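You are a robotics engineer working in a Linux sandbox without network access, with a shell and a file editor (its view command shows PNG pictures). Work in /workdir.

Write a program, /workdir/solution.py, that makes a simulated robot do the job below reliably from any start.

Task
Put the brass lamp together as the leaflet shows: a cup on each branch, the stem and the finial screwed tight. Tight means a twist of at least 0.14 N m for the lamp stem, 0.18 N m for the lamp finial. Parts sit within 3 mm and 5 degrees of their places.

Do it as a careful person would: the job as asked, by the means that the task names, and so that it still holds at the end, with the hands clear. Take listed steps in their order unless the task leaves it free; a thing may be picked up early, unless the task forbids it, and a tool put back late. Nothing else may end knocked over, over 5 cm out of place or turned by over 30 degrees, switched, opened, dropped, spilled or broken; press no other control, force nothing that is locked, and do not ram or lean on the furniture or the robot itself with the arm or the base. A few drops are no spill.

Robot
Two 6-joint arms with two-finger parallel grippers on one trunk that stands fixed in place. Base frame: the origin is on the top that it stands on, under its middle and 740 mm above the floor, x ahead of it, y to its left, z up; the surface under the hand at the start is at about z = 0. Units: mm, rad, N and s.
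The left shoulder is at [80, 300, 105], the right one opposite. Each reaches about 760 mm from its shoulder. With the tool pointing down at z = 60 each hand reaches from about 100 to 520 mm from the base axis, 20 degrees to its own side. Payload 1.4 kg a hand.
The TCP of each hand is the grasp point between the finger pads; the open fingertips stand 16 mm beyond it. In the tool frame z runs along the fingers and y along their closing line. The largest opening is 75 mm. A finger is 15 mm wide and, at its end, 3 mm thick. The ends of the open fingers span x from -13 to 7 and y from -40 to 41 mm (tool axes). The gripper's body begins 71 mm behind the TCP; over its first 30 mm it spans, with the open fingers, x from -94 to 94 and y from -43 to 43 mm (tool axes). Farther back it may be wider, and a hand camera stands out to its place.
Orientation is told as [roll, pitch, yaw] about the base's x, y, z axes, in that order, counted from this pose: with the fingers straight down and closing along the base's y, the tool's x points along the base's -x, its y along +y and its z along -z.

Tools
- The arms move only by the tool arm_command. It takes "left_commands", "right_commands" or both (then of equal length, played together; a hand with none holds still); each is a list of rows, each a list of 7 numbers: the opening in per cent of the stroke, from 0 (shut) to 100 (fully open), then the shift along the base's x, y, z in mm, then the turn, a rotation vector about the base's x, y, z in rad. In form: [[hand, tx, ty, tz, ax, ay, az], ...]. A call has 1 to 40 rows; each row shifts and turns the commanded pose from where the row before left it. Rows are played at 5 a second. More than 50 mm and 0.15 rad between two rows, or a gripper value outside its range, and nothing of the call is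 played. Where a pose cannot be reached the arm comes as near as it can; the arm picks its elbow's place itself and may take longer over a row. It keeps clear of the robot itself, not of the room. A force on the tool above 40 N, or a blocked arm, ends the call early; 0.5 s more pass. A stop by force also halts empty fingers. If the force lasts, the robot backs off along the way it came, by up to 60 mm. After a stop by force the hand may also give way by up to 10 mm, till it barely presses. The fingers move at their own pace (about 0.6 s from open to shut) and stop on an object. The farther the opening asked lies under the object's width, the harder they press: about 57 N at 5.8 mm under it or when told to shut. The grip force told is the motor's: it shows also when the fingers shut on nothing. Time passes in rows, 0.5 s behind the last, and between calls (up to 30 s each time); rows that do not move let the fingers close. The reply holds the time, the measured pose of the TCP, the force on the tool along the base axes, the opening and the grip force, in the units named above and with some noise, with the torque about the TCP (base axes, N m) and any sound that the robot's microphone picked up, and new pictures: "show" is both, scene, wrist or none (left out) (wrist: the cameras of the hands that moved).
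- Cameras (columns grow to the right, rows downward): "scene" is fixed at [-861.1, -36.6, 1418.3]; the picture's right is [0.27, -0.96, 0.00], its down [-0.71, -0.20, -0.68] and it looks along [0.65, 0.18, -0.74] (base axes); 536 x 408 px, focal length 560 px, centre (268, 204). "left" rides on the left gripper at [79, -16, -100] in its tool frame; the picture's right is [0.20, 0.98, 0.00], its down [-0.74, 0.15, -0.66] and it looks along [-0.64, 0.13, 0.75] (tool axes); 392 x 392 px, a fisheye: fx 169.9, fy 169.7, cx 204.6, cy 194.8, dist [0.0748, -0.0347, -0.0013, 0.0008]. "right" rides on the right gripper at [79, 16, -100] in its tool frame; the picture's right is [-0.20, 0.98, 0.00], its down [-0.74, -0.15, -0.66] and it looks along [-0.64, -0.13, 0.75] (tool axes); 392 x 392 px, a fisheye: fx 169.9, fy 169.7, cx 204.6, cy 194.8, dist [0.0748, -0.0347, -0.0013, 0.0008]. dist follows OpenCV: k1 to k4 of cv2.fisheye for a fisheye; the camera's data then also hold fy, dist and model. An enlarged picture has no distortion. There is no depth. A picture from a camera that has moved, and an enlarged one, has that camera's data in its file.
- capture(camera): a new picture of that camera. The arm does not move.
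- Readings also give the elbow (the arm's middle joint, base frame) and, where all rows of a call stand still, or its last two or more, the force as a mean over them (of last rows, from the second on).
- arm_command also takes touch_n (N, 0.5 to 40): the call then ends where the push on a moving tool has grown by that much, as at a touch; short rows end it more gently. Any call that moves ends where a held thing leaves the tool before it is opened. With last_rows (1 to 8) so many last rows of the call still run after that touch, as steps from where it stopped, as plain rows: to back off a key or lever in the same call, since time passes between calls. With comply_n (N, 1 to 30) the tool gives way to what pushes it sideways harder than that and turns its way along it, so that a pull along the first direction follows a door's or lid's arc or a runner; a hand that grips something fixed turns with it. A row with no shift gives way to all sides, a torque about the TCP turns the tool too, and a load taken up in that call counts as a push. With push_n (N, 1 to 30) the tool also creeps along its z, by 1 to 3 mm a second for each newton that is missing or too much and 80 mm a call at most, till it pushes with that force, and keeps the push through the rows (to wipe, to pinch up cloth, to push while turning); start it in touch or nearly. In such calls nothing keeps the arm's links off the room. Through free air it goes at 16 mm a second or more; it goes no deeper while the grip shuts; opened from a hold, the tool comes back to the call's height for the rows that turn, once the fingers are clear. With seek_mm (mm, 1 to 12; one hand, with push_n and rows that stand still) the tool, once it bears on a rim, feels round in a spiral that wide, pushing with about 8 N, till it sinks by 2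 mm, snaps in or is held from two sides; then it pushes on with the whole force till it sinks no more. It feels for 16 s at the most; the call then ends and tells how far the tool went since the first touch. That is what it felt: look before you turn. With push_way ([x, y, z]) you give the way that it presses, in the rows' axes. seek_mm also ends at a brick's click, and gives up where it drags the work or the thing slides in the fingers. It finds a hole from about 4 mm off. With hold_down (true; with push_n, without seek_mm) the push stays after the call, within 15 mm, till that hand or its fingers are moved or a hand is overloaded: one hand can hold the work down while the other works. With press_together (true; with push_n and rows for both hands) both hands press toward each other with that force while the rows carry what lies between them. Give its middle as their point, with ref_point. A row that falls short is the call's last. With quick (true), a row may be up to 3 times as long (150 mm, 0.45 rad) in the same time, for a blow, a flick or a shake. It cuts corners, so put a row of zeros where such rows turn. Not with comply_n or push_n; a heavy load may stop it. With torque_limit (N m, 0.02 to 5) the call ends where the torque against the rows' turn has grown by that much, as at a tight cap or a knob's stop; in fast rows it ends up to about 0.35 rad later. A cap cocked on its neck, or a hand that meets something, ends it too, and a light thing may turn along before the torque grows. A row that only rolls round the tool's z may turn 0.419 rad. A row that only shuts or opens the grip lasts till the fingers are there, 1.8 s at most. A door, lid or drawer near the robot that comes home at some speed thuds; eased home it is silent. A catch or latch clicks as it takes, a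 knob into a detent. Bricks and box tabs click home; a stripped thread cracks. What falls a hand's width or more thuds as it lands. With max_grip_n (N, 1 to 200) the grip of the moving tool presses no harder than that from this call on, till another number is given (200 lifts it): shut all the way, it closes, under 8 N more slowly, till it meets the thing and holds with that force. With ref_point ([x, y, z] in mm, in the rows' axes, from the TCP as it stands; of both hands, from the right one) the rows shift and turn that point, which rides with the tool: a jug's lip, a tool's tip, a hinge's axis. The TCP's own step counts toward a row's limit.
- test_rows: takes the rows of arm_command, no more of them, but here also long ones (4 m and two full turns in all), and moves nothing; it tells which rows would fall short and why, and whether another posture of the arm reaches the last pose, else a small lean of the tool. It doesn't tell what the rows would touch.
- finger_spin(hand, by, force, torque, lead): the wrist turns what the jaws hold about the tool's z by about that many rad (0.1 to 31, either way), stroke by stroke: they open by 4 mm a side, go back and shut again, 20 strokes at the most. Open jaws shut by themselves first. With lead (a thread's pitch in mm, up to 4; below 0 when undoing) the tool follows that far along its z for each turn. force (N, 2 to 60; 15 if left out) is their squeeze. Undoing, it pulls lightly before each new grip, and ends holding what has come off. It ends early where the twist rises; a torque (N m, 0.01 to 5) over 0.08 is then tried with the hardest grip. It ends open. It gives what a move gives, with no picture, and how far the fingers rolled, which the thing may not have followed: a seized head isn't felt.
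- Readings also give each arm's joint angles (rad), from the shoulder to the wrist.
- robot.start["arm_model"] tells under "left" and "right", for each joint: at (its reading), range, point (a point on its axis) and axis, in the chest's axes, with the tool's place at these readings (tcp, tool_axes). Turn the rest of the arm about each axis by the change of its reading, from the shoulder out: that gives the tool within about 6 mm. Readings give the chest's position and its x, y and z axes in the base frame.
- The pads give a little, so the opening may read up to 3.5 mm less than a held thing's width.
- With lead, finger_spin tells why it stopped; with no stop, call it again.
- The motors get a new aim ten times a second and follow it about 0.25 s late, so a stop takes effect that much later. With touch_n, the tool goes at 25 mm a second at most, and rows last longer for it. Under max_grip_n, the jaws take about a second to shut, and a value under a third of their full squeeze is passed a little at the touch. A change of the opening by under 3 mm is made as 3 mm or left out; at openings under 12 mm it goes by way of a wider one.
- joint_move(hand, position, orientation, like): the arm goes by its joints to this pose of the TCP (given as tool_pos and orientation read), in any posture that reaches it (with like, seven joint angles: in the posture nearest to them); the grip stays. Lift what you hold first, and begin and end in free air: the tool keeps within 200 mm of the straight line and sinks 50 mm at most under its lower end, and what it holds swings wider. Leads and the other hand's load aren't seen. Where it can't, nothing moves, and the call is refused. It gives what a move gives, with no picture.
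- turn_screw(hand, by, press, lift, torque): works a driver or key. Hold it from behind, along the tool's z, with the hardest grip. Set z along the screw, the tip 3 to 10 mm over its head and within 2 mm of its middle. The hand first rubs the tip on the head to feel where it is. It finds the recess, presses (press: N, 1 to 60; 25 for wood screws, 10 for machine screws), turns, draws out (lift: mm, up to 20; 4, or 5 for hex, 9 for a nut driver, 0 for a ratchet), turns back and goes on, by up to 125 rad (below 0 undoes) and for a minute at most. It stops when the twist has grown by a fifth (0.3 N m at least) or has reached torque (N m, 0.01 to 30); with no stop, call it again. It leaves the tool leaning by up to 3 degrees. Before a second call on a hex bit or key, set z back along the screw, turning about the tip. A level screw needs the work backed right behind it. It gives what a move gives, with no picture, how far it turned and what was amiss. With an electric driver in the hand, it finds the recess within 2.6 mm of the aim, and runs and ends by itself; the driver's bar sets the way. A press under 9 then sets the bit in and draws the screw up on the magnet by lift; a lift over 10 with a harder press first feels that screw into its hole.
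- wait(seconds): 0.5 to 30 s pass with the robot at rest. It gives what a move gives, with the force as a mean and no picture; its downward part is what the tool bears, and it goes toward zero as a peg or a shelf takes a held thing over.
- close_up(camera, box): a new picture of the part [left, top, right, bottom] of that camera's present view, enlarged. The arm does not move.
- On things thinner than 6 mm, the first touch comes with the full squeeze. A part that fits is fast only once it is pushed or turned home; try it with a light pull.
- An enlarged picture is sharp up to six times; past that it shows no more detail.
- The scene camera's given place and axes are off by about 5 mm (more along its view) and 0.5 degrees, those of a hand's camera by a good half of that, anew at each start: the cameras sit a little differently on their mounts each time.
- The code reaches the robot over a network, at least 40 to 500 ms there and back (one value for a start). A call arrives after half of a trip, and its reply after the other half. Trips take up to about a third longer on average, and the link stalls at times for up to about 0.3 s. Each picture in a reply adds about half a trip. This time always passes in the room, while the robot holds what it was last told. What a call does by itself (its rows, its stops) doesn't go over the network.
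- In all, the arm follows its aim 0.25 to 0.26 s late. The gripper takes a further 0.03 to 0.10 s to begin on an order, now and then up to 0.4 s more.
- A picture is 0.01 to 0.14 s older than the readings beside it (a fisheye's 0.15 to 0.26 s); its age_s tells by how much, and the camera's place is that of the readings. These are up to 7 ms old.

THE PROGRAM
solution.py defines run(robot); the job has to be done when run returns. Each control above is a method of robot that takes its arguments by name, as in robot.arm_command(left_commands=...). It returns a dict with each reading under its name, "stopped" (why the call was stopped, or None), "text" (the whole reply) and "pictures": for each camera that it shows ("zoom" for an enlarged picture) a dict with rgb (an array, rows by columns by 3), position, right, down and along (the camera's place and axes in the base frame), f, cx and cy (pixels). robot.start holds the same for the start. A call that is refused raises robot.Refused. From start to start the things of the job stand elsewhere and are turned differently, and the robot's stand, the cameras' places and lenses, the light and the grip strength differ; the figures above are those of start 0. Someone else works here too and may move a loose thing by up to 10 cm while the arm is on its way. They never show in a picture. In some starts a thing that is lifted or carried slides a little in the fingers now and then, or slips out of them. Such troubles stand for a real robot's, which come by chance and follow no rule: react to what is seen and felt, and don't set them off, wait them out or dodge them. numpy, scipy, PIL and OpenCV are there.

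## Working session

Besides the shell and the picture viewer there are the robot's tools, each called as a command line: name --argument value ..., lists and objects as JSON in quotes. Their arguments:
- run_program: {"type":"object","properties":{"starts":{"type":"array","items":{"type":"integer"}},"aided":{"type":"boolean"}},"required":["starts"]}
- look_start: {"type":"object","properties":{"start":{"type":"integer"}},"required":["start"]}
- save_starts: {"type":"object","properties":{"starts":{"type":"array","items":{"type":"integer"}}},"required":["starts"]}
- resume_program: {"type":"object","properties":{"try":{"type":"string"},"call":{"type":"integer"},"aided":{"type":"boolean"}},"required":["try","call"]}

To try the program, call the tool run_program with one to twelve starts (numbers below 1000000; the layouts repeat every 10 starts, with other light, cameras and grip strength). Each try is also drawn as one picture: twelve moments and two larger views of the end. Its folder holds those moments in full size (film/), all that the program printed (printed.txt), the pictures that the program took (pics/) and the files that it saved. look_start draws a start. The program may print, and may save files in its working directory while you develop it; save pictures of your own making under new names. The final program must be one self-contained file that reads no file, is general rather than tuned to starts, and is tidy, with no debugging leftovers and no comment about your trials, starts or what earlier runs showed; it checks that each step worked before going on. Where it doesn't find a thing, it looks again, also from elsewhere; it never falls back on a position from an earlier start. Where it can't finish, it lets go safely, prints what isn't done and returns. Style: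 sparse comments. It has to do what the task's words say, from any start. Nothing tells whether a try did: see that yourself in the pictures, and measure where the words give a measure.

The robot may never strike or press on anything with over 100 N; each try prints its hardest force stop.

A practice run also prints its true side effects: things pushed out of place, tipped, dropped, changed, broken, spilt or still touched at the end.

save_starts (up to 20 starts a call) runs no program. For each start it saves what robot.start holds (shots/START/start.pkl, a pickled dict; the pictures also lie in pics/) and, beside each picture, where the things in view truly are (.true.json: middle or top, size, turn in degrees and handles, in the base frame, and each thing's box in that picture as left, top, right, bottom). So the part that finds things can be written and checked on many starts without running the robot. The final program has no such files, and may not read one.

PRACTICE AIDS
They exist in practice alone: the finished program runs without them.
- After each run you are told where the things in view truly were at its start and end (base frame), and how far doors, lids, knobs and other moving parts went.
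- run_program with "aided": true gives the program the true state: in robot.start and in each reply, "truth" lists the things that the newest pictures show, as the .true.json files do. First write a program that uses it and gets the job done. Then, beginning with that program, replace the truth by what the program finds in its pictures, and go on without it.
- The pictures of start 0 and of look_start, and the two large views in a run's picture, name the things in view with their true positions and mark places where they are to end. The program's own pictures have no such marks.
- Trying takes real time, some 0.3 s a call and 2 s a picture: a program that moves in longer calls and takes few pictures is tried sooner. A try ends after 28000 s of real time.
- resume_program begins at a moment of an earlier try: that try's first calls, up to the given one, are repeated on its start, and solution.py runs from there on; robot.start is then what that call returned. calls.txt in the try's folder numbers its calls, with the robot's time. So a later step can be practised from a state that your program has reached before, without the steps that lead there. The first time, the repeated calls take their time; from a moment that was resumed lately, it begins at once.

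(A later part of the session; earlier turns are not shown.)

```bash
cd /workdir && cat src/k_plan.py src/m_main.py
```

```text
# ---------------------------------------------------------------- what to do with a part

def finished_lamp(world):
    """Points on the parts that are not yet on the lamp, at their places."""
    return [apply(T, SURFACE[kind][::3]) for kind, T in lamp_poses(world.foot.T)]


def room_at(world, thing, places):
    """How much free table a thing would have round it at these places."""
    taken = [apply(t.T, SURFACE[t.kind][::7]) for t in world.things if t is not thing] + world.props + finished_lamp(world)
    taken += [MAST[:, :3]] + [apply(arm.told_base, PLINTH[:, :3]) + d * EX for arm in world.arms.values() for d in (-40, 0, 40)]
    return np.minimum(cKDTree(np.vstack(taken)[:, :2]).query(places[:, :2])[0], world.margin(places) - 30) - thing.shape.radius


def remoteness(arm, places):
    """How far places lie outside the ring in which an arm works best."""
    return np.maximum(np.abs(norm(places[:, :2] - arm.base.T[:2, 3]) - 330) - 50, 0)


def spots(world, thing, arms):
    """Free places on the table that suit these arms, the best first."""
    grid = np.stack(np.meshgrid(np.arange(60, 640, 20.), np.arange(-600, 600, 20.), [0.]), -1).reshape(-1, 3)
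    room = room_at(world, thing, grid)
    score = np.minimum(room, 70) - .25 * sum(remoteness(arm, grid) for arm in arms)
    chosen = []
    for k in np.argsort(-score):
        if room[k] > 15 and all(norm(grid[k] - p) > 70 for p in chosen) and len(chosen) < 6:
            chosen.append(grid[k])
    return chosen


def lying_at(kind, spot, ways):
    """Poses of a part at rest on a spot."""
    for rest in RESTS[kind][:ways]:
        for a in range(0, 360, 30) if kind == 'branch' or abs(rest[2, 2]) < .9 else [0]:
            yield pose(rz(a * DEG), spot) @ rest


def tipping_at(kind, spot):
    """Poses over a spot from which an upturned part falls onto its side or upright."""
    for drop in (0, 15, 30):
        for tilt in dict(cup=(100, 110), dish=(45, 70)).get(kind, ()):
            for a in range(0, 360, 30):
                yield shift(*spot + drop * EZ) @ grounded(kind, rz(a * DEG) @ ry(tilt * DEG))


def dropping_at(arm, spot):
    """Poses over a spot, as low as can be, in which a hand may let go of what it holds."""
    hand = hand_balls(arm.width + PLAY, arm.mount[:3, 3])
    for pitch in np.arange(0, 70, 15) * DEG:
        for roll in np.arange(-90, 91, 30) * DEG:
            tool = pose(rz(heading(spot - arm.base.T[:3, 3])) @ ry(-pitch) @ rz(roll) @ DOWN)
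            T, balls = tool @ arm.held.local, moved(tool, hand)
            lowest = min(apply(T, arm.held.shape.hull)[:, 2].min(), (balls[:, 2] - balls[:, 3]).min() - 4)
            yield shift(*spot[:2] - apply(T, arm.held.shape.middle)[:2], -lowest) @ T


class Options:
    """The carries that are open to a thing, from where it is now."""

    def __init__(self, world, thing):
        self.world, self.thing, self.grasps = world, thing, GRASPS[thing.kind]
        self.holder = thing.parent if thing.parent in world.arms.values() else None
        self.spaces = {arm: Space(world, arm, [thing, world.other(arm)]) for arm in world.arms.values()}
        if self.holder:
            self.here = {self.holder: InHand(self.holder)}
        else:
            self.here = {arm: Stop(space, self.grasps, thing.T, thing.lift, True) for arm, space in self.spaces.items()}
            self.here = {arm: stop for arm, stop in self.here.items() if stop.feasible()}

    def toll(self, arm):
        return 0 if arm.calibrated else 7

    def to(self, T, rise, least=-20.):
        """The best carry to the pose T."""
        legs = [Leg(stop, Stop(self.spaces[arm], stop.grasps, T, rise), least + self.toll(arm)) for arm, stop in self.here.items()]
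        return max(filter(None, legs), key=lambda leg: leg.score - self.toll(leg.arm), default=None)

    def by_table(self, seats, least):
        """The best carry to a spot from which the thing can go on to a seat later."""
        world, kind, best = self.world, self.thing.kind, None
        later = {arm: Space(world, arm, [self.thing, world.other(arm)], finished_lamp(world)[:5 if kind == 'branch' else None])
                 for arm in self.spaces}
        for arm in sorted(self.spaces, key=lambda a: norm(a.base.T[:3, 3] - world.foot.middle)):
            ends = [Stop(self.spaces[arm], self.grasps, seat.T, seat.depth + 16) for seat in seats]
            for giver in sorted(self.here, key=lambda a: a is not arm):
                for spot in spots(world, self.thing, {arm, giver}):
                    for T in lying_at(kind, spot, 2 if kind in ('stem', 'finial') else 1):
                        start = Stop(later[arm], self.grasps, T, 25)
                        onward = max(Leg(start, end, least + self.toll(arm)).score for end in ends) - self.toll(arm)
                        leg = self.to(T, 16, least - 8) if onward > least + .1 else None
                        if leg:
                            best, least = leg, min(onward, leg.score + 8 - self.toll(leg.arm))
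                    if best and least > 12:
                        return best
        return best

    def nearer(self):
        """Any carry that leaves the thing in a handier place, as upright as can be."""
        world, thing = self.world, self.thing
        fitter = min(world.arms.values(), key=lambda a: norm(a.base.T[:3, 3] - world.focus))
        places = [spot for arm in self.here for arms in ({arm, fitter}, {arm}) for spot in spots(world, thing, arms)[:2]]
        poses = [T for spot in np.unique(places, axis=0) for T in lying_at(thing.kind, spot, 3)]
        if thing.T[2, 2] < -.7 or self.holder:
            poses += [T for spot in places[-2:] for T in tipping_at(thing.kind, spot)]
        rank = [-round(T[2, 2], 1) + .03 * apply(T, thing.shape.hull)[:, 2].min() + .01 * world.rng.random() for T in poses]
        poses = [poses[k] for k in np.argsort(rank)]
        if self.holder:
            drops = [T for spot in places[-2:] for T in dropping_at(self.holder, spot)]
            poses += sorted(drops, key=lambda T: apply(T, thing.shape.hull)[:, 2].min() - 5 * T[2, 2])
        return next(filter(None, (self.to(T, 16) for T in poses)), None)


def carry(world, thing, leg, seat=None):
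    """Takes a thing to its seat or, without one, to the table."""
    arm, near = leg.arm, leg.second.tools[leg.g, leg.j]
    trace('carry', arm.side, thing.kind, thing.middle.round(), 'to', leg.second.T[:3, 3].round(), bool(seat), round(leg.score, 1), leg.first.grasps.width[leg.g])
    if prepare(world, arm):
        return
    make_room(world, arm, thing.middle, near[:3, 3])
    if not arm.held:
        pick(world, leg, thing)
    if seat:
        insert(world, arm, seat, near)
    else:
        put_down(world, arm, leg.second.T, near)


def rake_stroke(world, arm, thing, pull):
    """The tool's poses for the stroke of the shut fingers that best takes a thing along this way, or None."""
    space, points = Space(world, arm, [thing, world.other(arm)]), apply(thing.T, SURFACE[thing.kind])
    centre, space.shy = points.mean(0) * [1, 1, 0], -8
    line = pose(rz(heading(-pull)), centre)
    points = apply(inv(line), points)
    points = points[np.abs(points[:, 1]) < 16]
    hand = hand_balls(0, arm.mount[:3, 3]) - [5, 0, 16, 0]
    fingers, places, strokes = hand[hand[:, 2] > -40], np.arange(points[:, 0].min(), points[:, 0].max() + 28, 3), []
    ahead = heading(centre - arm.base.T[:3, 3]) - heading(-pull)
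    leans = [(0, tilt) for tilt in range(36, 84, 3)] + [(yaw, tilt) for yaw in (-60, -30, 0, 30, 60) for tilt in (-52, -40, -20, 0, 25, 50)]
    for R in [rz(ahead + yaw * DEG) @ ry(-tilt * DEG) @ rz(roll * DEG) @ DOWN for yaw, tilt in leans for roll in range(-105, 106, 15)]:
        tools = line @ np.array([pose(R, x * EX + 15 * EZ - R @ [5, 0, 16]) for x in places])
        if leeway(arm.joints(tools[::6], 0)).max() < -.3:
            continue
        balls, whole = moved(pose(R), fingers), moved(pose(R), hand)
        k, n = np.nonzero(np.abs(balls[:, 1:2] - points[:, 1]) < balls[:, 3:] + .8)
        room = (balls[k, 3] + .8) ** 2 - (balls[k, 1] - points[n, 1]) ** 2 - (balls[k, 0] - points[n, 0] + places[:, None]) ** 2
        resting_on = np.where(room > 0, np.sqrt(np.abs(room)) + points[n, 2] - balls[k, 2], 0).max(1, initial=0)
        height = np.maximum(resting_on - 3, 4 - (whole[:, 2] - whole[:, 3]).min())
        catch = np.maximum.accumulate(resting_on) - height
        tools[:, 2, 3] += height - 15
        ok = (catch > 3.5) & (leeway(arm.joints(tools, 0)) > -.1)
        strokes += zip((np.minimum(catch, 14) - .05 * places - 2 * np.maximum(resting_on - height, 0) / 3)[ok], tools[ok])
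    strokes.sort(key=lambda stroke: -stroke[0])
    tools = np.array([T for _, T in strokes]).reshape(-1, 4, 4)
    ways = np.array([raised(tools, 28)] + [shift(*d * pull) @ tools for d in (0, 25, 50, 75)])
    q = arm.joints(ways, 2)
    usable = np.flatnonzero(leeway(q).min(0) > .02)
    for some in np.array_split(usable[::1 + len(usable) // 2000], 40):
        for step in (1, 0, 2, 3, 4):
            some = some[space.clearance(q[step, some], 0, far=6) > 4] if len(some) else some
        if len(some):
            trace('rake', tools[some[0]], strokes[some[0]][0], arm.side, round(heading(pull) / DEG))
            return ways[:, some[0]]


def plan_rake(world, thing):
    """The arm and the stroke that take a thing toward the handiest place."""
    arms = sorted(world.arms.values(), key=lambda a: norm(a.base.T[:3, 3] - thing.middle))
    pulls = SPINS[::3, :3, 0] @ rz(heading(arms[0].base.T[:3, 3] - thing.middle)).T
    ends = thing.middle + 60 * pulls
    scores = .3 * np.minimum(room_at(world, thing, ends), 50) + .3 * np.minimum(norm(ends - world.foot.T[:3, 3]), 200) - remoteness(arms[0], ends)
    scores -= sum(25 * (pulls @ pull > .95) for place, pull in world.raked if norm(place - thing.middle) < 10)
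    fixed = Space(world, arms[0], [t for t in world.things if t.kind in JOINTS and not t.seat] + arms)
    free = [fixed.gap(moved(shift(*d * pulls[k] + 3 * EZ) @ thing.T, CARGO[thing.kind])) for k in range(len(pulls)) for d in (30, 45, 60)]
    free = (np.reshape(free, (len(pulls), -1)).min(1) > 3) & (world.margin(ends) > 40)
    for pull in pulls[free][np.argsort(-scores[free])[:8]]:
        for arm in arms:
            way = rake_stroke(world, arm, thing, pull)
            if way is not None:
                return arm, way, pull
    thing.moves += 1
    raise Trouble(f'the {thing.kind} is out of reach')


def rake(world, thing):
    """Sweeps a thing out of a place where it cannot be pinched."""
    (arm, way, pull), before = plan_rake(world, thing), thing.T
    if prepare(world, arm):
        return
    world.raked.append((thing.middle, pull))
    make_room(world, arm, thing.middle)
    arm.opening = 0
    travel(world, arm, arm.joints(way[0], 2))
    if sight(world, arm, thing):
        if thing.moved_from(before) > 4:
            return world.raked.pop()
        way = shift(*thing.middle - apply(before, thing.shape.middle)) @ way
        arm.glide(way[1], mm=3, trust=0, rest=2)
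        arm.glide(*way[2:], mm=3, trust=0, rest=3)
        arm.glide(raised(way[-1], 45), rest=3)
    world.forget(thing)
    search(world, [thing.kind])
# ---------------------------------------------------------------- the job

TIGHT = dict(stem=.14, finial=.18)
PITCH = 1.25
# kind: its host, its poses on the host, the depth of the fit, the height where a thread bites
JOINTS = dict(
    branch=('foot', [pose(rz(k * 72 * DEG)) @ shift(30, 0, 87) for k in range(5)], 20, 0),
    cup=('branch', [shift(76.3, 0, 37.1)], 12.1, 0),
    stem=('foot', [shift(z=109)], 10, 3.4),
    dish=('stem', [shift(z=75.7)], 63.1, 0),
    spacer=('stem', [shift(z=85.7)], 53.1, 0),
    bowl=('stem', [shift(z=107.7)], 31.1, 0),
    finial=('stem', [shift(z=129.8)], 9, 6.8),
)


def lamp_poses(foot):
    poses = [('foot', foot)]
    for kind, (host, places, _, _) in JOINTS.items():
        poses += [(kind, T @ place) for name, T in list(poses) if name == host for place in places]
    return poses[1:]


def seats_of(world, kind):
    host, places, depth, bite = JOINTS[kind]
    hosts = [t for t in world.things if t.kind == host and (t.seat or t is world.foot)]
    return [t.seats.setdefault((kind, k), Seat(kind, t, place, depth, bite)) for t in hosts for k, place in enumerate(places)]


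def loose(world, kind):
    return [t for t in world.things if t.kind == kind and not t.seat]


def advance(world, kind, seats):
    """Makes the next carry toward filling these empty seats."""
    things = world.held or loose(world, kind)
    options = [Options(world, thing) for thing in things]
    if things[0].kind != kind or world.held and world.setbacks > 1:
        return relocate(world, options[0])
    legs = [[o.to(seat.T, seat.depth + 16) for seat in seats] for o in options]
    scores = np.array([[leg.score - o.toll(leg.arm) if leg else -30 for leg in row] for o, row in zip(options, legs)])
    pairs = zip(*linear_sum_assignment(np.clip(scores, 0, 20) + .01 * scores, maximize=True))
    # a part that lies on its side needs the most room at its seat
    i, j = max(pairs, key=lambda p: scores[p] + 20 * (scores[p] >= 16 and things[p[0]].T[2, 2] < .9))
    trace('scores', scores.round().tolist())
    if scores[i, j] < 16 - 10 * things[i].moves:
        i = max(range(len(things)), key=lambda k: bool(options[k].here) + .001 * scores[k].max() - .1 * things[k].moves)
        j = np.argmax(scores[i])
        detour = options[i].by_table(seats, max(scores[i, j] + 4, -10))
        if detour:
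            return carry(world, things[i], detour)
    if legs[i][j]:
        return carry(world, things[i], legs[i][j], seats[j])
    relocate(world, options[i])


def relocate(world, options):
    if leg := options.here and options.nearer():
        carry(world, options.thing, leg)
    elif options.holder:
        raise Trouble(f'no place for the {options.thing.kind}')
    else:
        rake(world, options.thing)


def hemmed_in(world):
    """The loose things that no hand could take once the lamp has grown."""
    lamp = finished_lamp(world)
    for thing in [t for kind in JOINTS for t in loose(world, kind)]:
        others = [t for t in world.things if t.kind in JOINTS and not t.seat] + list(world.arms.values())
        stops = (Stop(Space(world, arm, others, lamp[:5 if thing.kind == 'branch' else None]), GRASPS[thing.kind], thing.T, 25, True)
                 for arm in world.arms.values())
        thing.handy = thing.handy or thing.moves > 0 or any(stop.feasible(-3) for stop in stops)
    found = [t for kind in JOINTS for t in loose(world, kind) if not t.handy]
    return sorted(found, key=lambda t: norm(t.middle[:2] - world.foot.middle[:2]))


def clear_round_foot(world):
    """Moves one thing that the lamp would hem in; tells whether there was one."""
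    for thing in world.held or hemmed_in(world):
        options = Options(world, thing)
        seats = [Seat(thing.kind, world.table, T, JOINTS[kind][2]) for kind, T in lamp_poses(world.foot.T) if kind == thing.kind]
        leg = options.by_table(seats[:2], -10)
        if leg:
            carry(world, thing, leg)
        else:
            relocate(world, options)
        return True
    return False


def tighten(world, seat):
    thing = seat.part
    choices = [(stroke_grasp(world, arm, thing), arm) for arm in world.arms.values()]
    (score, *grasp), arm = max(choices, key=lambda c: c[0][0] + 7 * c[1].calibrated)
    if score == -np.inf:
        raise Trouble(f'no hand can turn the {thing.kind}')
    if not prepare(world, arm):
        screw(world, arm, thing, *grasp)
        seat.done = True


def regain(world, kind, seats):
    """Looks for a missing part, on the table and on these empty seats."""
    near = [seat for seat in seats if world.last_seen is not None and norm(seat.T[:2, 3] - world.last_seen[:2]) < 50]
    found = any(found_on(world, seat) for seat in near) or search(world, [kind]) or any(found_on(world, seat) for seat in seats)
    world.last_seen = None
    if not found:
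        world.setbacks += 3
        raise Trouble(f'a {kind} is not to be found')


def next_step(world):
    """Does the next thing that the lamp lacks; tells whether there was one."""
    for kind in JOINTS:
        seats = seats_of(world, kind)
        empty = [seat for seat in seats if not seat.part]
        if len(loose(world, kind)) < len(empty) and (world.last_seen is not None or not loose(world, kind)):
            regain(world, kind, empty)
            return True
        if empty:
            advance(world, kind, empty)
            return True
        if kind in TIGHT and not seats[0].done:
            tighten(world, seats[0])
            return True
    return False


def recover(world):
    """Takes stock after a step has failed, and opens hands that hold nothing."""
    reply = world.robot.wait(seconds=1.5)
    world.shaken |= bool(world.held)
    for arm in world.arms.values():
        arm.note(reply)
        if arm.held and not arm.still_holds():
            world.forget(arm.held)
            world.attempt = None
            arm.hold(None)
        if not arm.held and (arm.opening == 0 or abs(arm.width - arm.opening) > 4):
            arm.open(arm.width + PLAY)
        if arm.held:
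            way = np.array([raised(arm.T, height) for height in range(0, 96, 6)])
            q = arm.joints(way)
            way, q = way[leeway(q) > 0], q[leeway(q) > 0]
            if len(q) and (k := np.argmax(Space(world, arm).clearance(q, arm.width, cargo_of(arm.held, arm.held.local)) > 9)):
                arm.glide(*way[:k + 1], mm=4, rest=1)
    if world.attempt is not None:
        world.failed = world.failed[-7:] + [world.attempt]


def keep_at(world, step, most):
    """Repeats a step until it has nothing left to do, or fails time after time."""
    world.setbacks = 0
    for _ in range(most):
        world.attempt = None
        try:
            review(world)
            if not (world.foot or search(world, ['foot'])):
                return
            if world.shaken and not world.held:
                audit(world)
            if not step(world):
                return
            world.setbacks = 0
        except (Trouble, world.robot.Refused, np.linalg.LinAlgError) as trouble:
            print('Trouble:', trouble)
            recover(world)
            world.setbacks += 1
            if world.setbacks == 6 and not world.held:
                for arm in world.arms.values():
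                    arm.distrust()
            if world.setbacks > 9:
                return


def get_ready(world):
    """Calibrates the arm that is nearer to the foot; tells whether that was due."""
    return prepare(world, min(world.arms.values(), key=lambda a: norm(a.base.T[:3, 3] - world.foot.middle)))


def withdraw(world):
    """Sets down what is still held and folds both arms away."""
    for arm in world.arms.values():
        for _ in range(3):
            try:
                if arm.held:
                    relocate(world, Options(world, arm.held))
            except Trouble:
                recover(world)
        if arm.held:
            space, cargo = Space(world, arm), cargo_of(arm.held, arm.held.local)
            way = np.array([raised(arm.T, -d) for d in np.arange(0, arm.T[2, 3], 4)])
            arm.glide(*way[:max(1, np.argmin(np.r_[space.clearance(arm.joints(way), arm.width, cargo) > 2, False]))], mm=4)
            world.forget(arm.held)
            let_go(arm)
        park(world, arm)


def lacking(world):
    notes = []
    for kind in JOINTS:
        seats = seats_of(world, kind)
        count = sum(bool(seat.part) for seat in seats)
        if count < COUNTS[kind]:
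            notes.append(f'{COUNTS[kind] - count} x {kind} not fitted')
        elif kind in TIGHT and not seats[0].done:
            notes.append(f'{kind} not tight')
    return notes


def assemble(world):
    """Builds the lamp, looks it over with the arms folded away, and mends what is amiss."""
    for most in (110, 30, 20):
        keep_at(world, next_step, most)
        withdraw(world)
        keep_at(world, audit, 3)
        world.failed = []
        if not (world.foot and lacking(world)):
            break
    withdraw(world)


def run(robot):
    world = World(robot)
    survey(world)
    keep_at(world, get_ready, 4)
    if world.foot:
        search(world, [*JOINTS, 'rack'])
        keep_at(world, clear_round_foot, 20)
        assemble(world)
    notes = lacking(world)
    print('Not done: ' + ', '.join(notes) + '.' if notes else 'The lamp is assembled.')
```

```bash
cd /workdir && cat src/i_grasps.py && cat dev/sol_full.py && cat dev/harness.py && cat dev/sub.py dev/tr.sh dev/pm.py
```

```text
# ---------------------------------------------------------------- choosing grasps

# where a part may be pinched: point, closing line, width, how far the faces reach round the point, merit
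PINCHES = dict(
    branch=[((0, 0, 39), EY, 5.6, 5, 6), ((21, 0, 39), EY, 5.6, 3, 2), ((76.3, 0, 24), EY, 5.6, 3, -2),
            ((76.3, 0, 24), EX, 7.4, 2, -3), ((0, 0, 22), EX, 13.7, 2.5, -1),
            ((21, 0, 39.3), EZ, 7.4, 2, -2), ((59, 0, 11.8), EZ, 7.3, 2.5, -2)]
    + [((76.3, 0, 36), rz(a * DEG) @ EX, 22, 0, -abs(a) / 20) for a in (-60, -30, 0, 30, 60, 90)]
    + [((76.3, 0, 43.5), rz(a * DEG) @ EX, 7.1, .5, -5) for a in range(0, 180, 45)],
    cup=[((0, 0, 28.5), EY, 45.5, 3, 4), ((0, 0, 3), EY, 23.8, 2, -6)],
    dish=[((0, 0, 6), EY, 59, 3, 4)],
    spacer=[((0, 0, 11), EY, 35.8, 3, 4), ((8, 0, 11), EZ, 22, 2, -3)],
    bowl=[((0, 0, 16), EY, 22, 2, 4)],
    stem=[((0, 0, 46), EY, 29, 2, 4), ((0, 0, 74), EY, 27.8, 1, 0), ((0, 0, 6), EY, 32, 2, -4), ((0, 0, 100), EY, 7, 1, -9)],
    finial=[((0, 0, 8), EY, 26, 2, 4), ((0, 0, 32), EY, 23.6, 1, 1), ((0, 0, 29), EZ, 58, 1, -7)],
)
# where on the pads: point in the tool's frame, its distance from their edges, merit
PADS = (((0, 0, 4), 7.3, 2), ((2, 0, 9), 5.3, 1), ((-2, 0, 9), 5.3, .7), ((3.5, 0, 12.3), 3.5, -1), ((-3.5, 0, 12.3), 3.5, -1.3),
        ((4, 0, 14.3), 1.7, -4))
SPINS = np.array([pose(rz(a)) for a in np.arange(0, 360, 10) * DEG])
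SKEWS = np.array([-12, 12, -24, 24]) * DEG
CORNERS = np.array([(7.3, 0, 16, 1), (-7.3, 0, 16, 1), (-92, 0, -50, 1)])
PLAY = 16.


class Grasps:
    """Tool poses G in a part's frame that pinch it."""

    def __init__(self, kind, G, width, merit, flat, taken=False):
        self.kind, self.taken = kind, taken
        self.G, self.width, self.merit, self.flat = map(np.array, (G, width, merit, flat))


def grasps_of(kind):
    rows, tree = [], TREES[kind]
    for point, closing, width, slack, merit in PINCHES[kind]:
        balls = hand_balls(width + 7, np.array([79, 0, -100]))
        for line in (closing, -closing) if kind == 'branch' or closing is EZ else (closing,):
            for a in np.arange(0, 360, 5 if closing[0] == 1 else 10) * DEG:
                ahead = rot(line * a) @ (EX if closing is EZ else EZ)
                R = np.c_[np.cross(line, ahead), line, ahead]
                shown = R[:, 0] @ (SHAPES[kind].middle - point) > 15
                for pad, edge, bonus in PADS:
                    G = pose(R, point - R @ pad)
                    b = moved(G, balls)
                    if (tree.query(b[:, :3], distance_upper_bound=40)[0] - b[:, 3]).min() > 2.5:
                        rows.append((G, width, merit + bonus + 1.5 * shown - 4 * max(4.3 - edge - slack, 0), slack >= 1))
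    return Grasps(kind, *zip(*rows))


GRASPS = {kind: grasps_of(kind) for kind in PINCHES}


def backed(T, distance):
    """Tool poses drawn back from a part, between straight up and along the fingers."""
    up = EZ - T[..., :3, 1] * T[..., 2:3, 1]
    B = T.copy()
    B[..., :3, 3] += distance * unit(.8 * up - T[..., :3, 2])
    return B


def raised(T, height):
    return shift(z=height) @ T


class Stop:
    """The ways an arm can come to a part at the pose T with open fingers, and lift it by rise.

    tools[g, s] is grasp g in its variant s: spun about a round part, or askew on one that will turn into line."""

    def __init__(self, space, grasps, T, rise, askew=False):
        self.space, self.arm, self.grasps, self.T, self.rise = space, space.arm, grasps, T, rise
        kind = grasps.kind
        if kind != 'branch':
            T = T @ pose(rz(heading(T[2, :2]))) @ SPINS
        tools = T.reshape(-1, 4, 4) @ grasps.G[:, None]
        turns = [np.zeros(3)]
        if askew and (kind == 'branch' or kind in ('stem', 'finial') and abs(self.T[2, 2]) < .5):
            turns += [a * axis for a in SKEWS for axis in ([EZ, self.T[:3, 0]] if kind == 'branch' else [EZ])]
        axes = np.repeat(turns, tools.shape[1], 0)
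        self.skew = norm(axes)
        pinch = tools[..., :3, :] @ [0, 0, 9, 1]
        tools = np.array([pose(rot(turn)) @ tools for turn in turns])
        tools[..., :3, 3] += pinch - tools[..., :3, :] @ [0, 0, 9, 1]
        tools = np.concatenate(tools, 1)
        self.tools, self.hope, self.known = tools, np.full(tools.shape[:2], -np.inf), {}
        lowest = (tools[..., 2, :] @ CORNERS.T).min(-1) - np.abs(tools[..., 2, 1]) * (grasps.width[:, None] + PLAY) / 2
        bulk = np.minimum(tools[..., 2, :] @ [-44, 0, -120, 1] - 36, tools[..., 2, :] @ np.r_[self.arm.mount[:3, 3] + [6, 0, -7], 1] - 18)
        aligns = (self.skew == 0) | grasps.flat[:, None] & (np.abs((tools[..., :3, 1] * unit(axes)).sum(-1)) < .5)
        may = np.nonzero((lowest > -1) & (bulk > 0) & aligns)
        room = np.full(len(may[0]), 9.)
        for way in (lambda t: raised(t, rise), lambda t: backed(t, 30), lambda t: t):
            may, room = tuple(k[room > .05] for k in may), room[room > .05]
            q = self.arm.joints(way(tools[may]), 0)
            room = np.minimum(room, leeway(q))
        self.hope[may] = np.where(room > .05, 16 * np.minimum(room, .25) - 8 * np.abs(tools[may][:, 2, 1]) - 1.5 * np.abs(q[:, 4] - 1.57)
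                                  - .6 * np.abs(q[:, 5]) - 18 * self.skew[may[1]] - .15 * np.maximum(20 - bulk[may], 0), -np.inf)
        lever = np.cross(apply(self.T, CENTRES[kind]) - tools[..., :3, :] @ [0, 0, 9, 1], EZ)
        self.hope -= 150 * np.maximum(.01 * MASS[kind] * np.abs((lever * tools[..., :3, 1]).sum(-1)) - .05, 0)
        for F in space.failed:
            apart = 3 - (tools[..., :3, :3] * F[:3, :3]).sum((-1, -2))
            self.hope -= (6 * np.exp(-apart / .12) + 3 * np.exp(-apart / .8)) * (norm(tools[..., :3, 3] - F[:3, 3]) < 30)
        for G in [G for blamed, G in space.blamed if blamed == kind and not grasps.taken]:
            apart = 3 - (grasps.G[:, :3, :3] * G[:3, :3]).sum((1, 2)) + (norm(grasps.G[:, :3, 3] - G[:3, 3]) / 25) ** 2
            self.hope -= 2.5 * np.exp(-apart / .8)[:, None]

    def opening(self, g, s):
        return min(self.grasps.width[g] + PLAY + 30 * self.skew[s], STROKE)

    def gap(self, g, s):
        if (g, s) not in self.known:
            T, opening = self.tools[g, s], self.opening(g, s)
            way = np.array([T, backed(T, 10), backed(T, 30), raised(T, self.rise)])
            balls = moved(inv(self.T) @ way[:3], hand_balls(opening, self.arm.mount[:3, 3]))
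            gap = (TREES[self.grasps.kind].query(balls[..., :3], distance_upper_bound=30)[0] - balls[..., 3]).min() * 1.5
            gap = max(gap, 6) if self.grasps.taken else gap
            for part in (way[:1], way[2:]):
                if gap > 2.5:
                    q = self.arm.joints(part)
                    gap = min(gap, self.space.clearance(q, opening, far=10).min()) if leeway(q).min() > .03 else 0
            self.known[g, s] = gap
        return self.known[g, s]

    def best(self, g, least=-np.inf):
        """The score and the variant that suit grasp g best."""
        top, variant = least, None
        for s in np.argsort(-self.hope[g])[:24]:
            if self.hope[g, s] + 7 <= top + .5 or self.hope[g, s] == -np.inf:
                break
            gap = self.gap(g, s)
            if gap > 2.5 and self.hope[g, s] + .7 * gap > top:
                top, variant = self.hope[g, s] + .7 * gap, s
        return top, variant

    def feasible(self, least=-27.):
        merit = self.grasps.merit
        return any(self.best(g, least - merit[g])[1] is not None for g in np.argsort(-merit - self.hope.max(1)))


class InHand:
    """Stands for the first stop when the thing is held already."""

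    def __init__(self, arm):
        self.arm, self.hope = arm, np.zeros((1, 1))
        self.grasps = Grasps(arm.held.kind, [inv(arm.held.local)], [arm.width], [6], [False], True)

    def best(self, g, least):
        return 7, 0


class Leg:
    """One carry: the grasp g that serves best at both stops, with its variants i and j."""

    def __init__(self, first, second, least=-20.):
        self.first, self.second, self.arm, self.score, self.g = first, second, first.arm, least, None
        merit = first.grasps.merit
        onward = second.hope.max(1) + 0 * merit
        hope = merit + first.hope.max(1) + onward
        for g in np.argsort(-hope):
            if hope[g] + 14 <= self.score + 1:
                break
            a, i = first.best(g, self.score - merit[g] - onward[g] - 7)
            if i is not None:
                b, j = second.best(g, self.score - merit[g] - a)
                if j is not None:
                    self.score, self.g, self.i, self.j = merit[g] + a + b, g, i, j

    def __bool__(self):
        return self.g is not None
import sys;sys.path.insert(0,'/workdir/dev')
import harness as H
from harness import *
run=guarded(H.full)
import os
os.environ['OMP_NUM_THREADS']='1';os.environ['OPENBLAS_NUM_THREADS']='1'
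exec(open('/workdir/dev/lib.py').read())
import traceback,builtins,sys
cv2.setNumThreads(1)
NAMES.update(rack='branch holder',can='furniture polish can');KINDS={v:k for k,v in NAMES.items()}
class JLog:
    n=0
    def __len__(s):return s.n
    def append(s,e):
        e['rgb']=cv2.imencode('.jpg',e['rgb'],[cv2.IMWRITE_JPEG_QUALITY,95])[1];e['call']=ROBOT.n;e['truth']=ROBOT.truth
        with open('log.pkl','ab') as f:pickle.dump(e,f)
        s.n+=1
LOG=JLog();VERB[0]=1
def print(*a,**k):
    with open('trace.txt','a') as f:builtins.print('#%d'%ROBOT.n,*a,file=f)
    if a and str(a[0])=='Trouble:':SHORT.append('#%d %s'%(ROBOT.n,a[1]))
    if a and str(a[0]).startswith(('Not done','The lamp')):SHORT.append(a[0])
SHORT=[]
class Proxy:
    def __init__(s):s.r=None;s.n=0;s.truth=None;s.t=0
    def __reduce__(s):return 'ROBOT'
    def __getattr__(s,k):
        v=getattr(s.r,k)
        if k in('start','Refused'):return v
        def f(**kw):
            r=v(**kw);s.n+=1;s.t=r.get('time',s.t)
            if r.get('truth') is not None:s.truth=r['truth']
            if r.get('stopped'):print('   stopped:',r['stopped'])
            t=r.get('text','')
            for l in t.split('\n'):
                if 'sound' in l or 'hear' in l:print('   ',l)
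            return r
        return f
ROBOT=Proxy()
def compare(w,truth,big=0):
    out=[];left=list(w.things)
    for t in truth:
        if t['name'] not in KINDS:continue
        k=KINDS[t['name']];c=np.array(t['centre'])
        near=sorted((x for x in left if x.kind==k),key=lambda x:norm(x.middle-c))
        if not near or norm(near[0].middle-c)>45:out.append('MISS %s%s'%(k,c.round()));continue
        left.remove(near[0]);d=near[0].middle-c
        if norm(d)>=big:out.append('%s %s t%.2f%s'%(k,d.round(),near[0].trust,'p'*near[0].propped))
    return out+['EXTRA %s%s t%.2f'%(x.kind,x.middle.round(),x.trust) for x in left]
def guarded(body):
    def run(robot):
        r=wrap_robot(robot);t0=time.time()
        try:body(r)
        except Exception:
            print(traceback.format_exc());SHORT.append(traceback.format_exc()[-500:])
        builtins.print('calls %d time %.0f real %.0f cpu %.0f'%(ROBOT.n,ROBOT.t,time.time()-t0,time.process_time()),*SHORT[-12:],sep='; ')
    return run
_next,_clear,_run=next_step,clear_round_foot,run
WORLD=[None]
def snap(w):
    WORLD[0]=w
    pickle.dump(w,open('ck%d.pkl'%ROBOT.n,'wb'));print('--- checkpoint',ROBOT.n,'t=%.0f'%ROBOT.t,'cpu=%.0f'%time.process_time())
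    if ROBOT.truth:
        first=not getattr(w,'shown',0);w.shown=1
        out=[x for x in compare(w,ROBOT.truth,0 if first else 5) if first or not x.startswith(('EXTRA','MISS can'))]
        if out:print('truth:',*out,sep='; ')
def next_step(w):snap(w);return _next(w)
def clear_round_foot(w):snap(w);return _clear(w)
def full(robot):_run(robot)
def resumed(folder,n,clear=False):
    def body(robot):
        ROBOT.n=n;w=pickle.load(open('/workdir/runs/%s/ck%d.pkl'%(folder,n),'rb'))
        if clear:keep_at(w,clear_round_foot,20)
        assemble(w)
        SHORT.append(str(lacking(w)))
    return guarded(body)
_trace=trace
PROBE=[0,27,.42]
def trace(what,*a):
    if what=='twist' and ROBOT.truth:
        r=ROBOT.r.capture(camera='scene');ROBOT.n+=1
        return _trace(what,*a,*['%s %s'%(t['name'][-4:],t.get('yaw')) for t in r.get('truth',[]) if KINDS.get(t['name']) in('foot','stem','finial')])
    if what!='tight':return _trace(what,*a)
    if not PROBE[0]:return
    v=a[0];w,arm,thing,turned,seat,start=[v[k] for k in('world','arm','thing','turned','seat','start')]
    def turns():
        r=ROBOT.capture(camera='scene');return ' '.join('%s %s'%(t['name'][-4:],t.get('yaw')) for t in r.get('truth',[]) if KINDS.get(t['name']) in('foot','stem','finial','bowl','spacer','dish'))
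    for rep in range(PROBE[0]):
        settle(arm,turned(0),.6,2);arm.shut(v['width']);print('probe',thing.kind,turns())
        for k in range(0,PROBE[1],4):
            st=arm.glide(turned(k*DEG),trust=0,rest=4)
            print('probe',k,round(-heading((inv(seat.T)@arm.T@inv(start))[:3,0])/DEG,1),arm.torque,arm.force,st,turns())
            if abs(arm.torque[2])>PROBE[2]:break
        arm.glide(arm.T,trust=0,rest=2);arm.open(v['opening']);print('probe open',turns())
        arm.glide(*[turned(a) for a in np.linspace(k*DEG,0,8)],mm=12,rad=.14,rest=1)
def sub(p,a,b,n=1):
    p='/workdir/src/'+p+'.py' if '/' not in p else p
    s=open(p).read();assert a in s,(p,a);open(p,'w').write(s.replace(a,b) if n==0 else s.replace(a,b,n))
#!/bin/bash
# tr.sh run from to [all]
awk -v a=$2 -v b=$3 '{n=substr($1,2)+0; if(substr($1,1,1)=="#"){k=(n>=a&&n<=b)} if(k)print}' /workdir/runs/$1/trace.txt | grep -v truth: | if [ -z "$4" ]; then grep -v " sees .*[^D] \["; else cat; fi | cut -c1-200
import sys,glob,cv2,os
from show import mont
d,a,b,cols,s=sys.argv[1],int(sys.argv[2]),int(sys.argv[3]),int(sys.argv[4]),float(sys.argv[5])
ims=[]
for f in sorted(glob.glob(d+'/pics/*.png'),key=lambda f:int(os.path.basename(f).split('_')[0])):
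    n=int(os.path.basename(f).split('_')[0])
    if a<=n<=b:
        im=cv2.imread(f)[...,::-1];im=cv2.resize(im,(int(392*s),int(330*s)),interpolation=cv2.INTER_AREA);cv2.putText(im,str(n),(3,14),0,.5,(0,255,255),1);ims.append(im)
mont(ims,cols,'/workdir/view/a.png')
```

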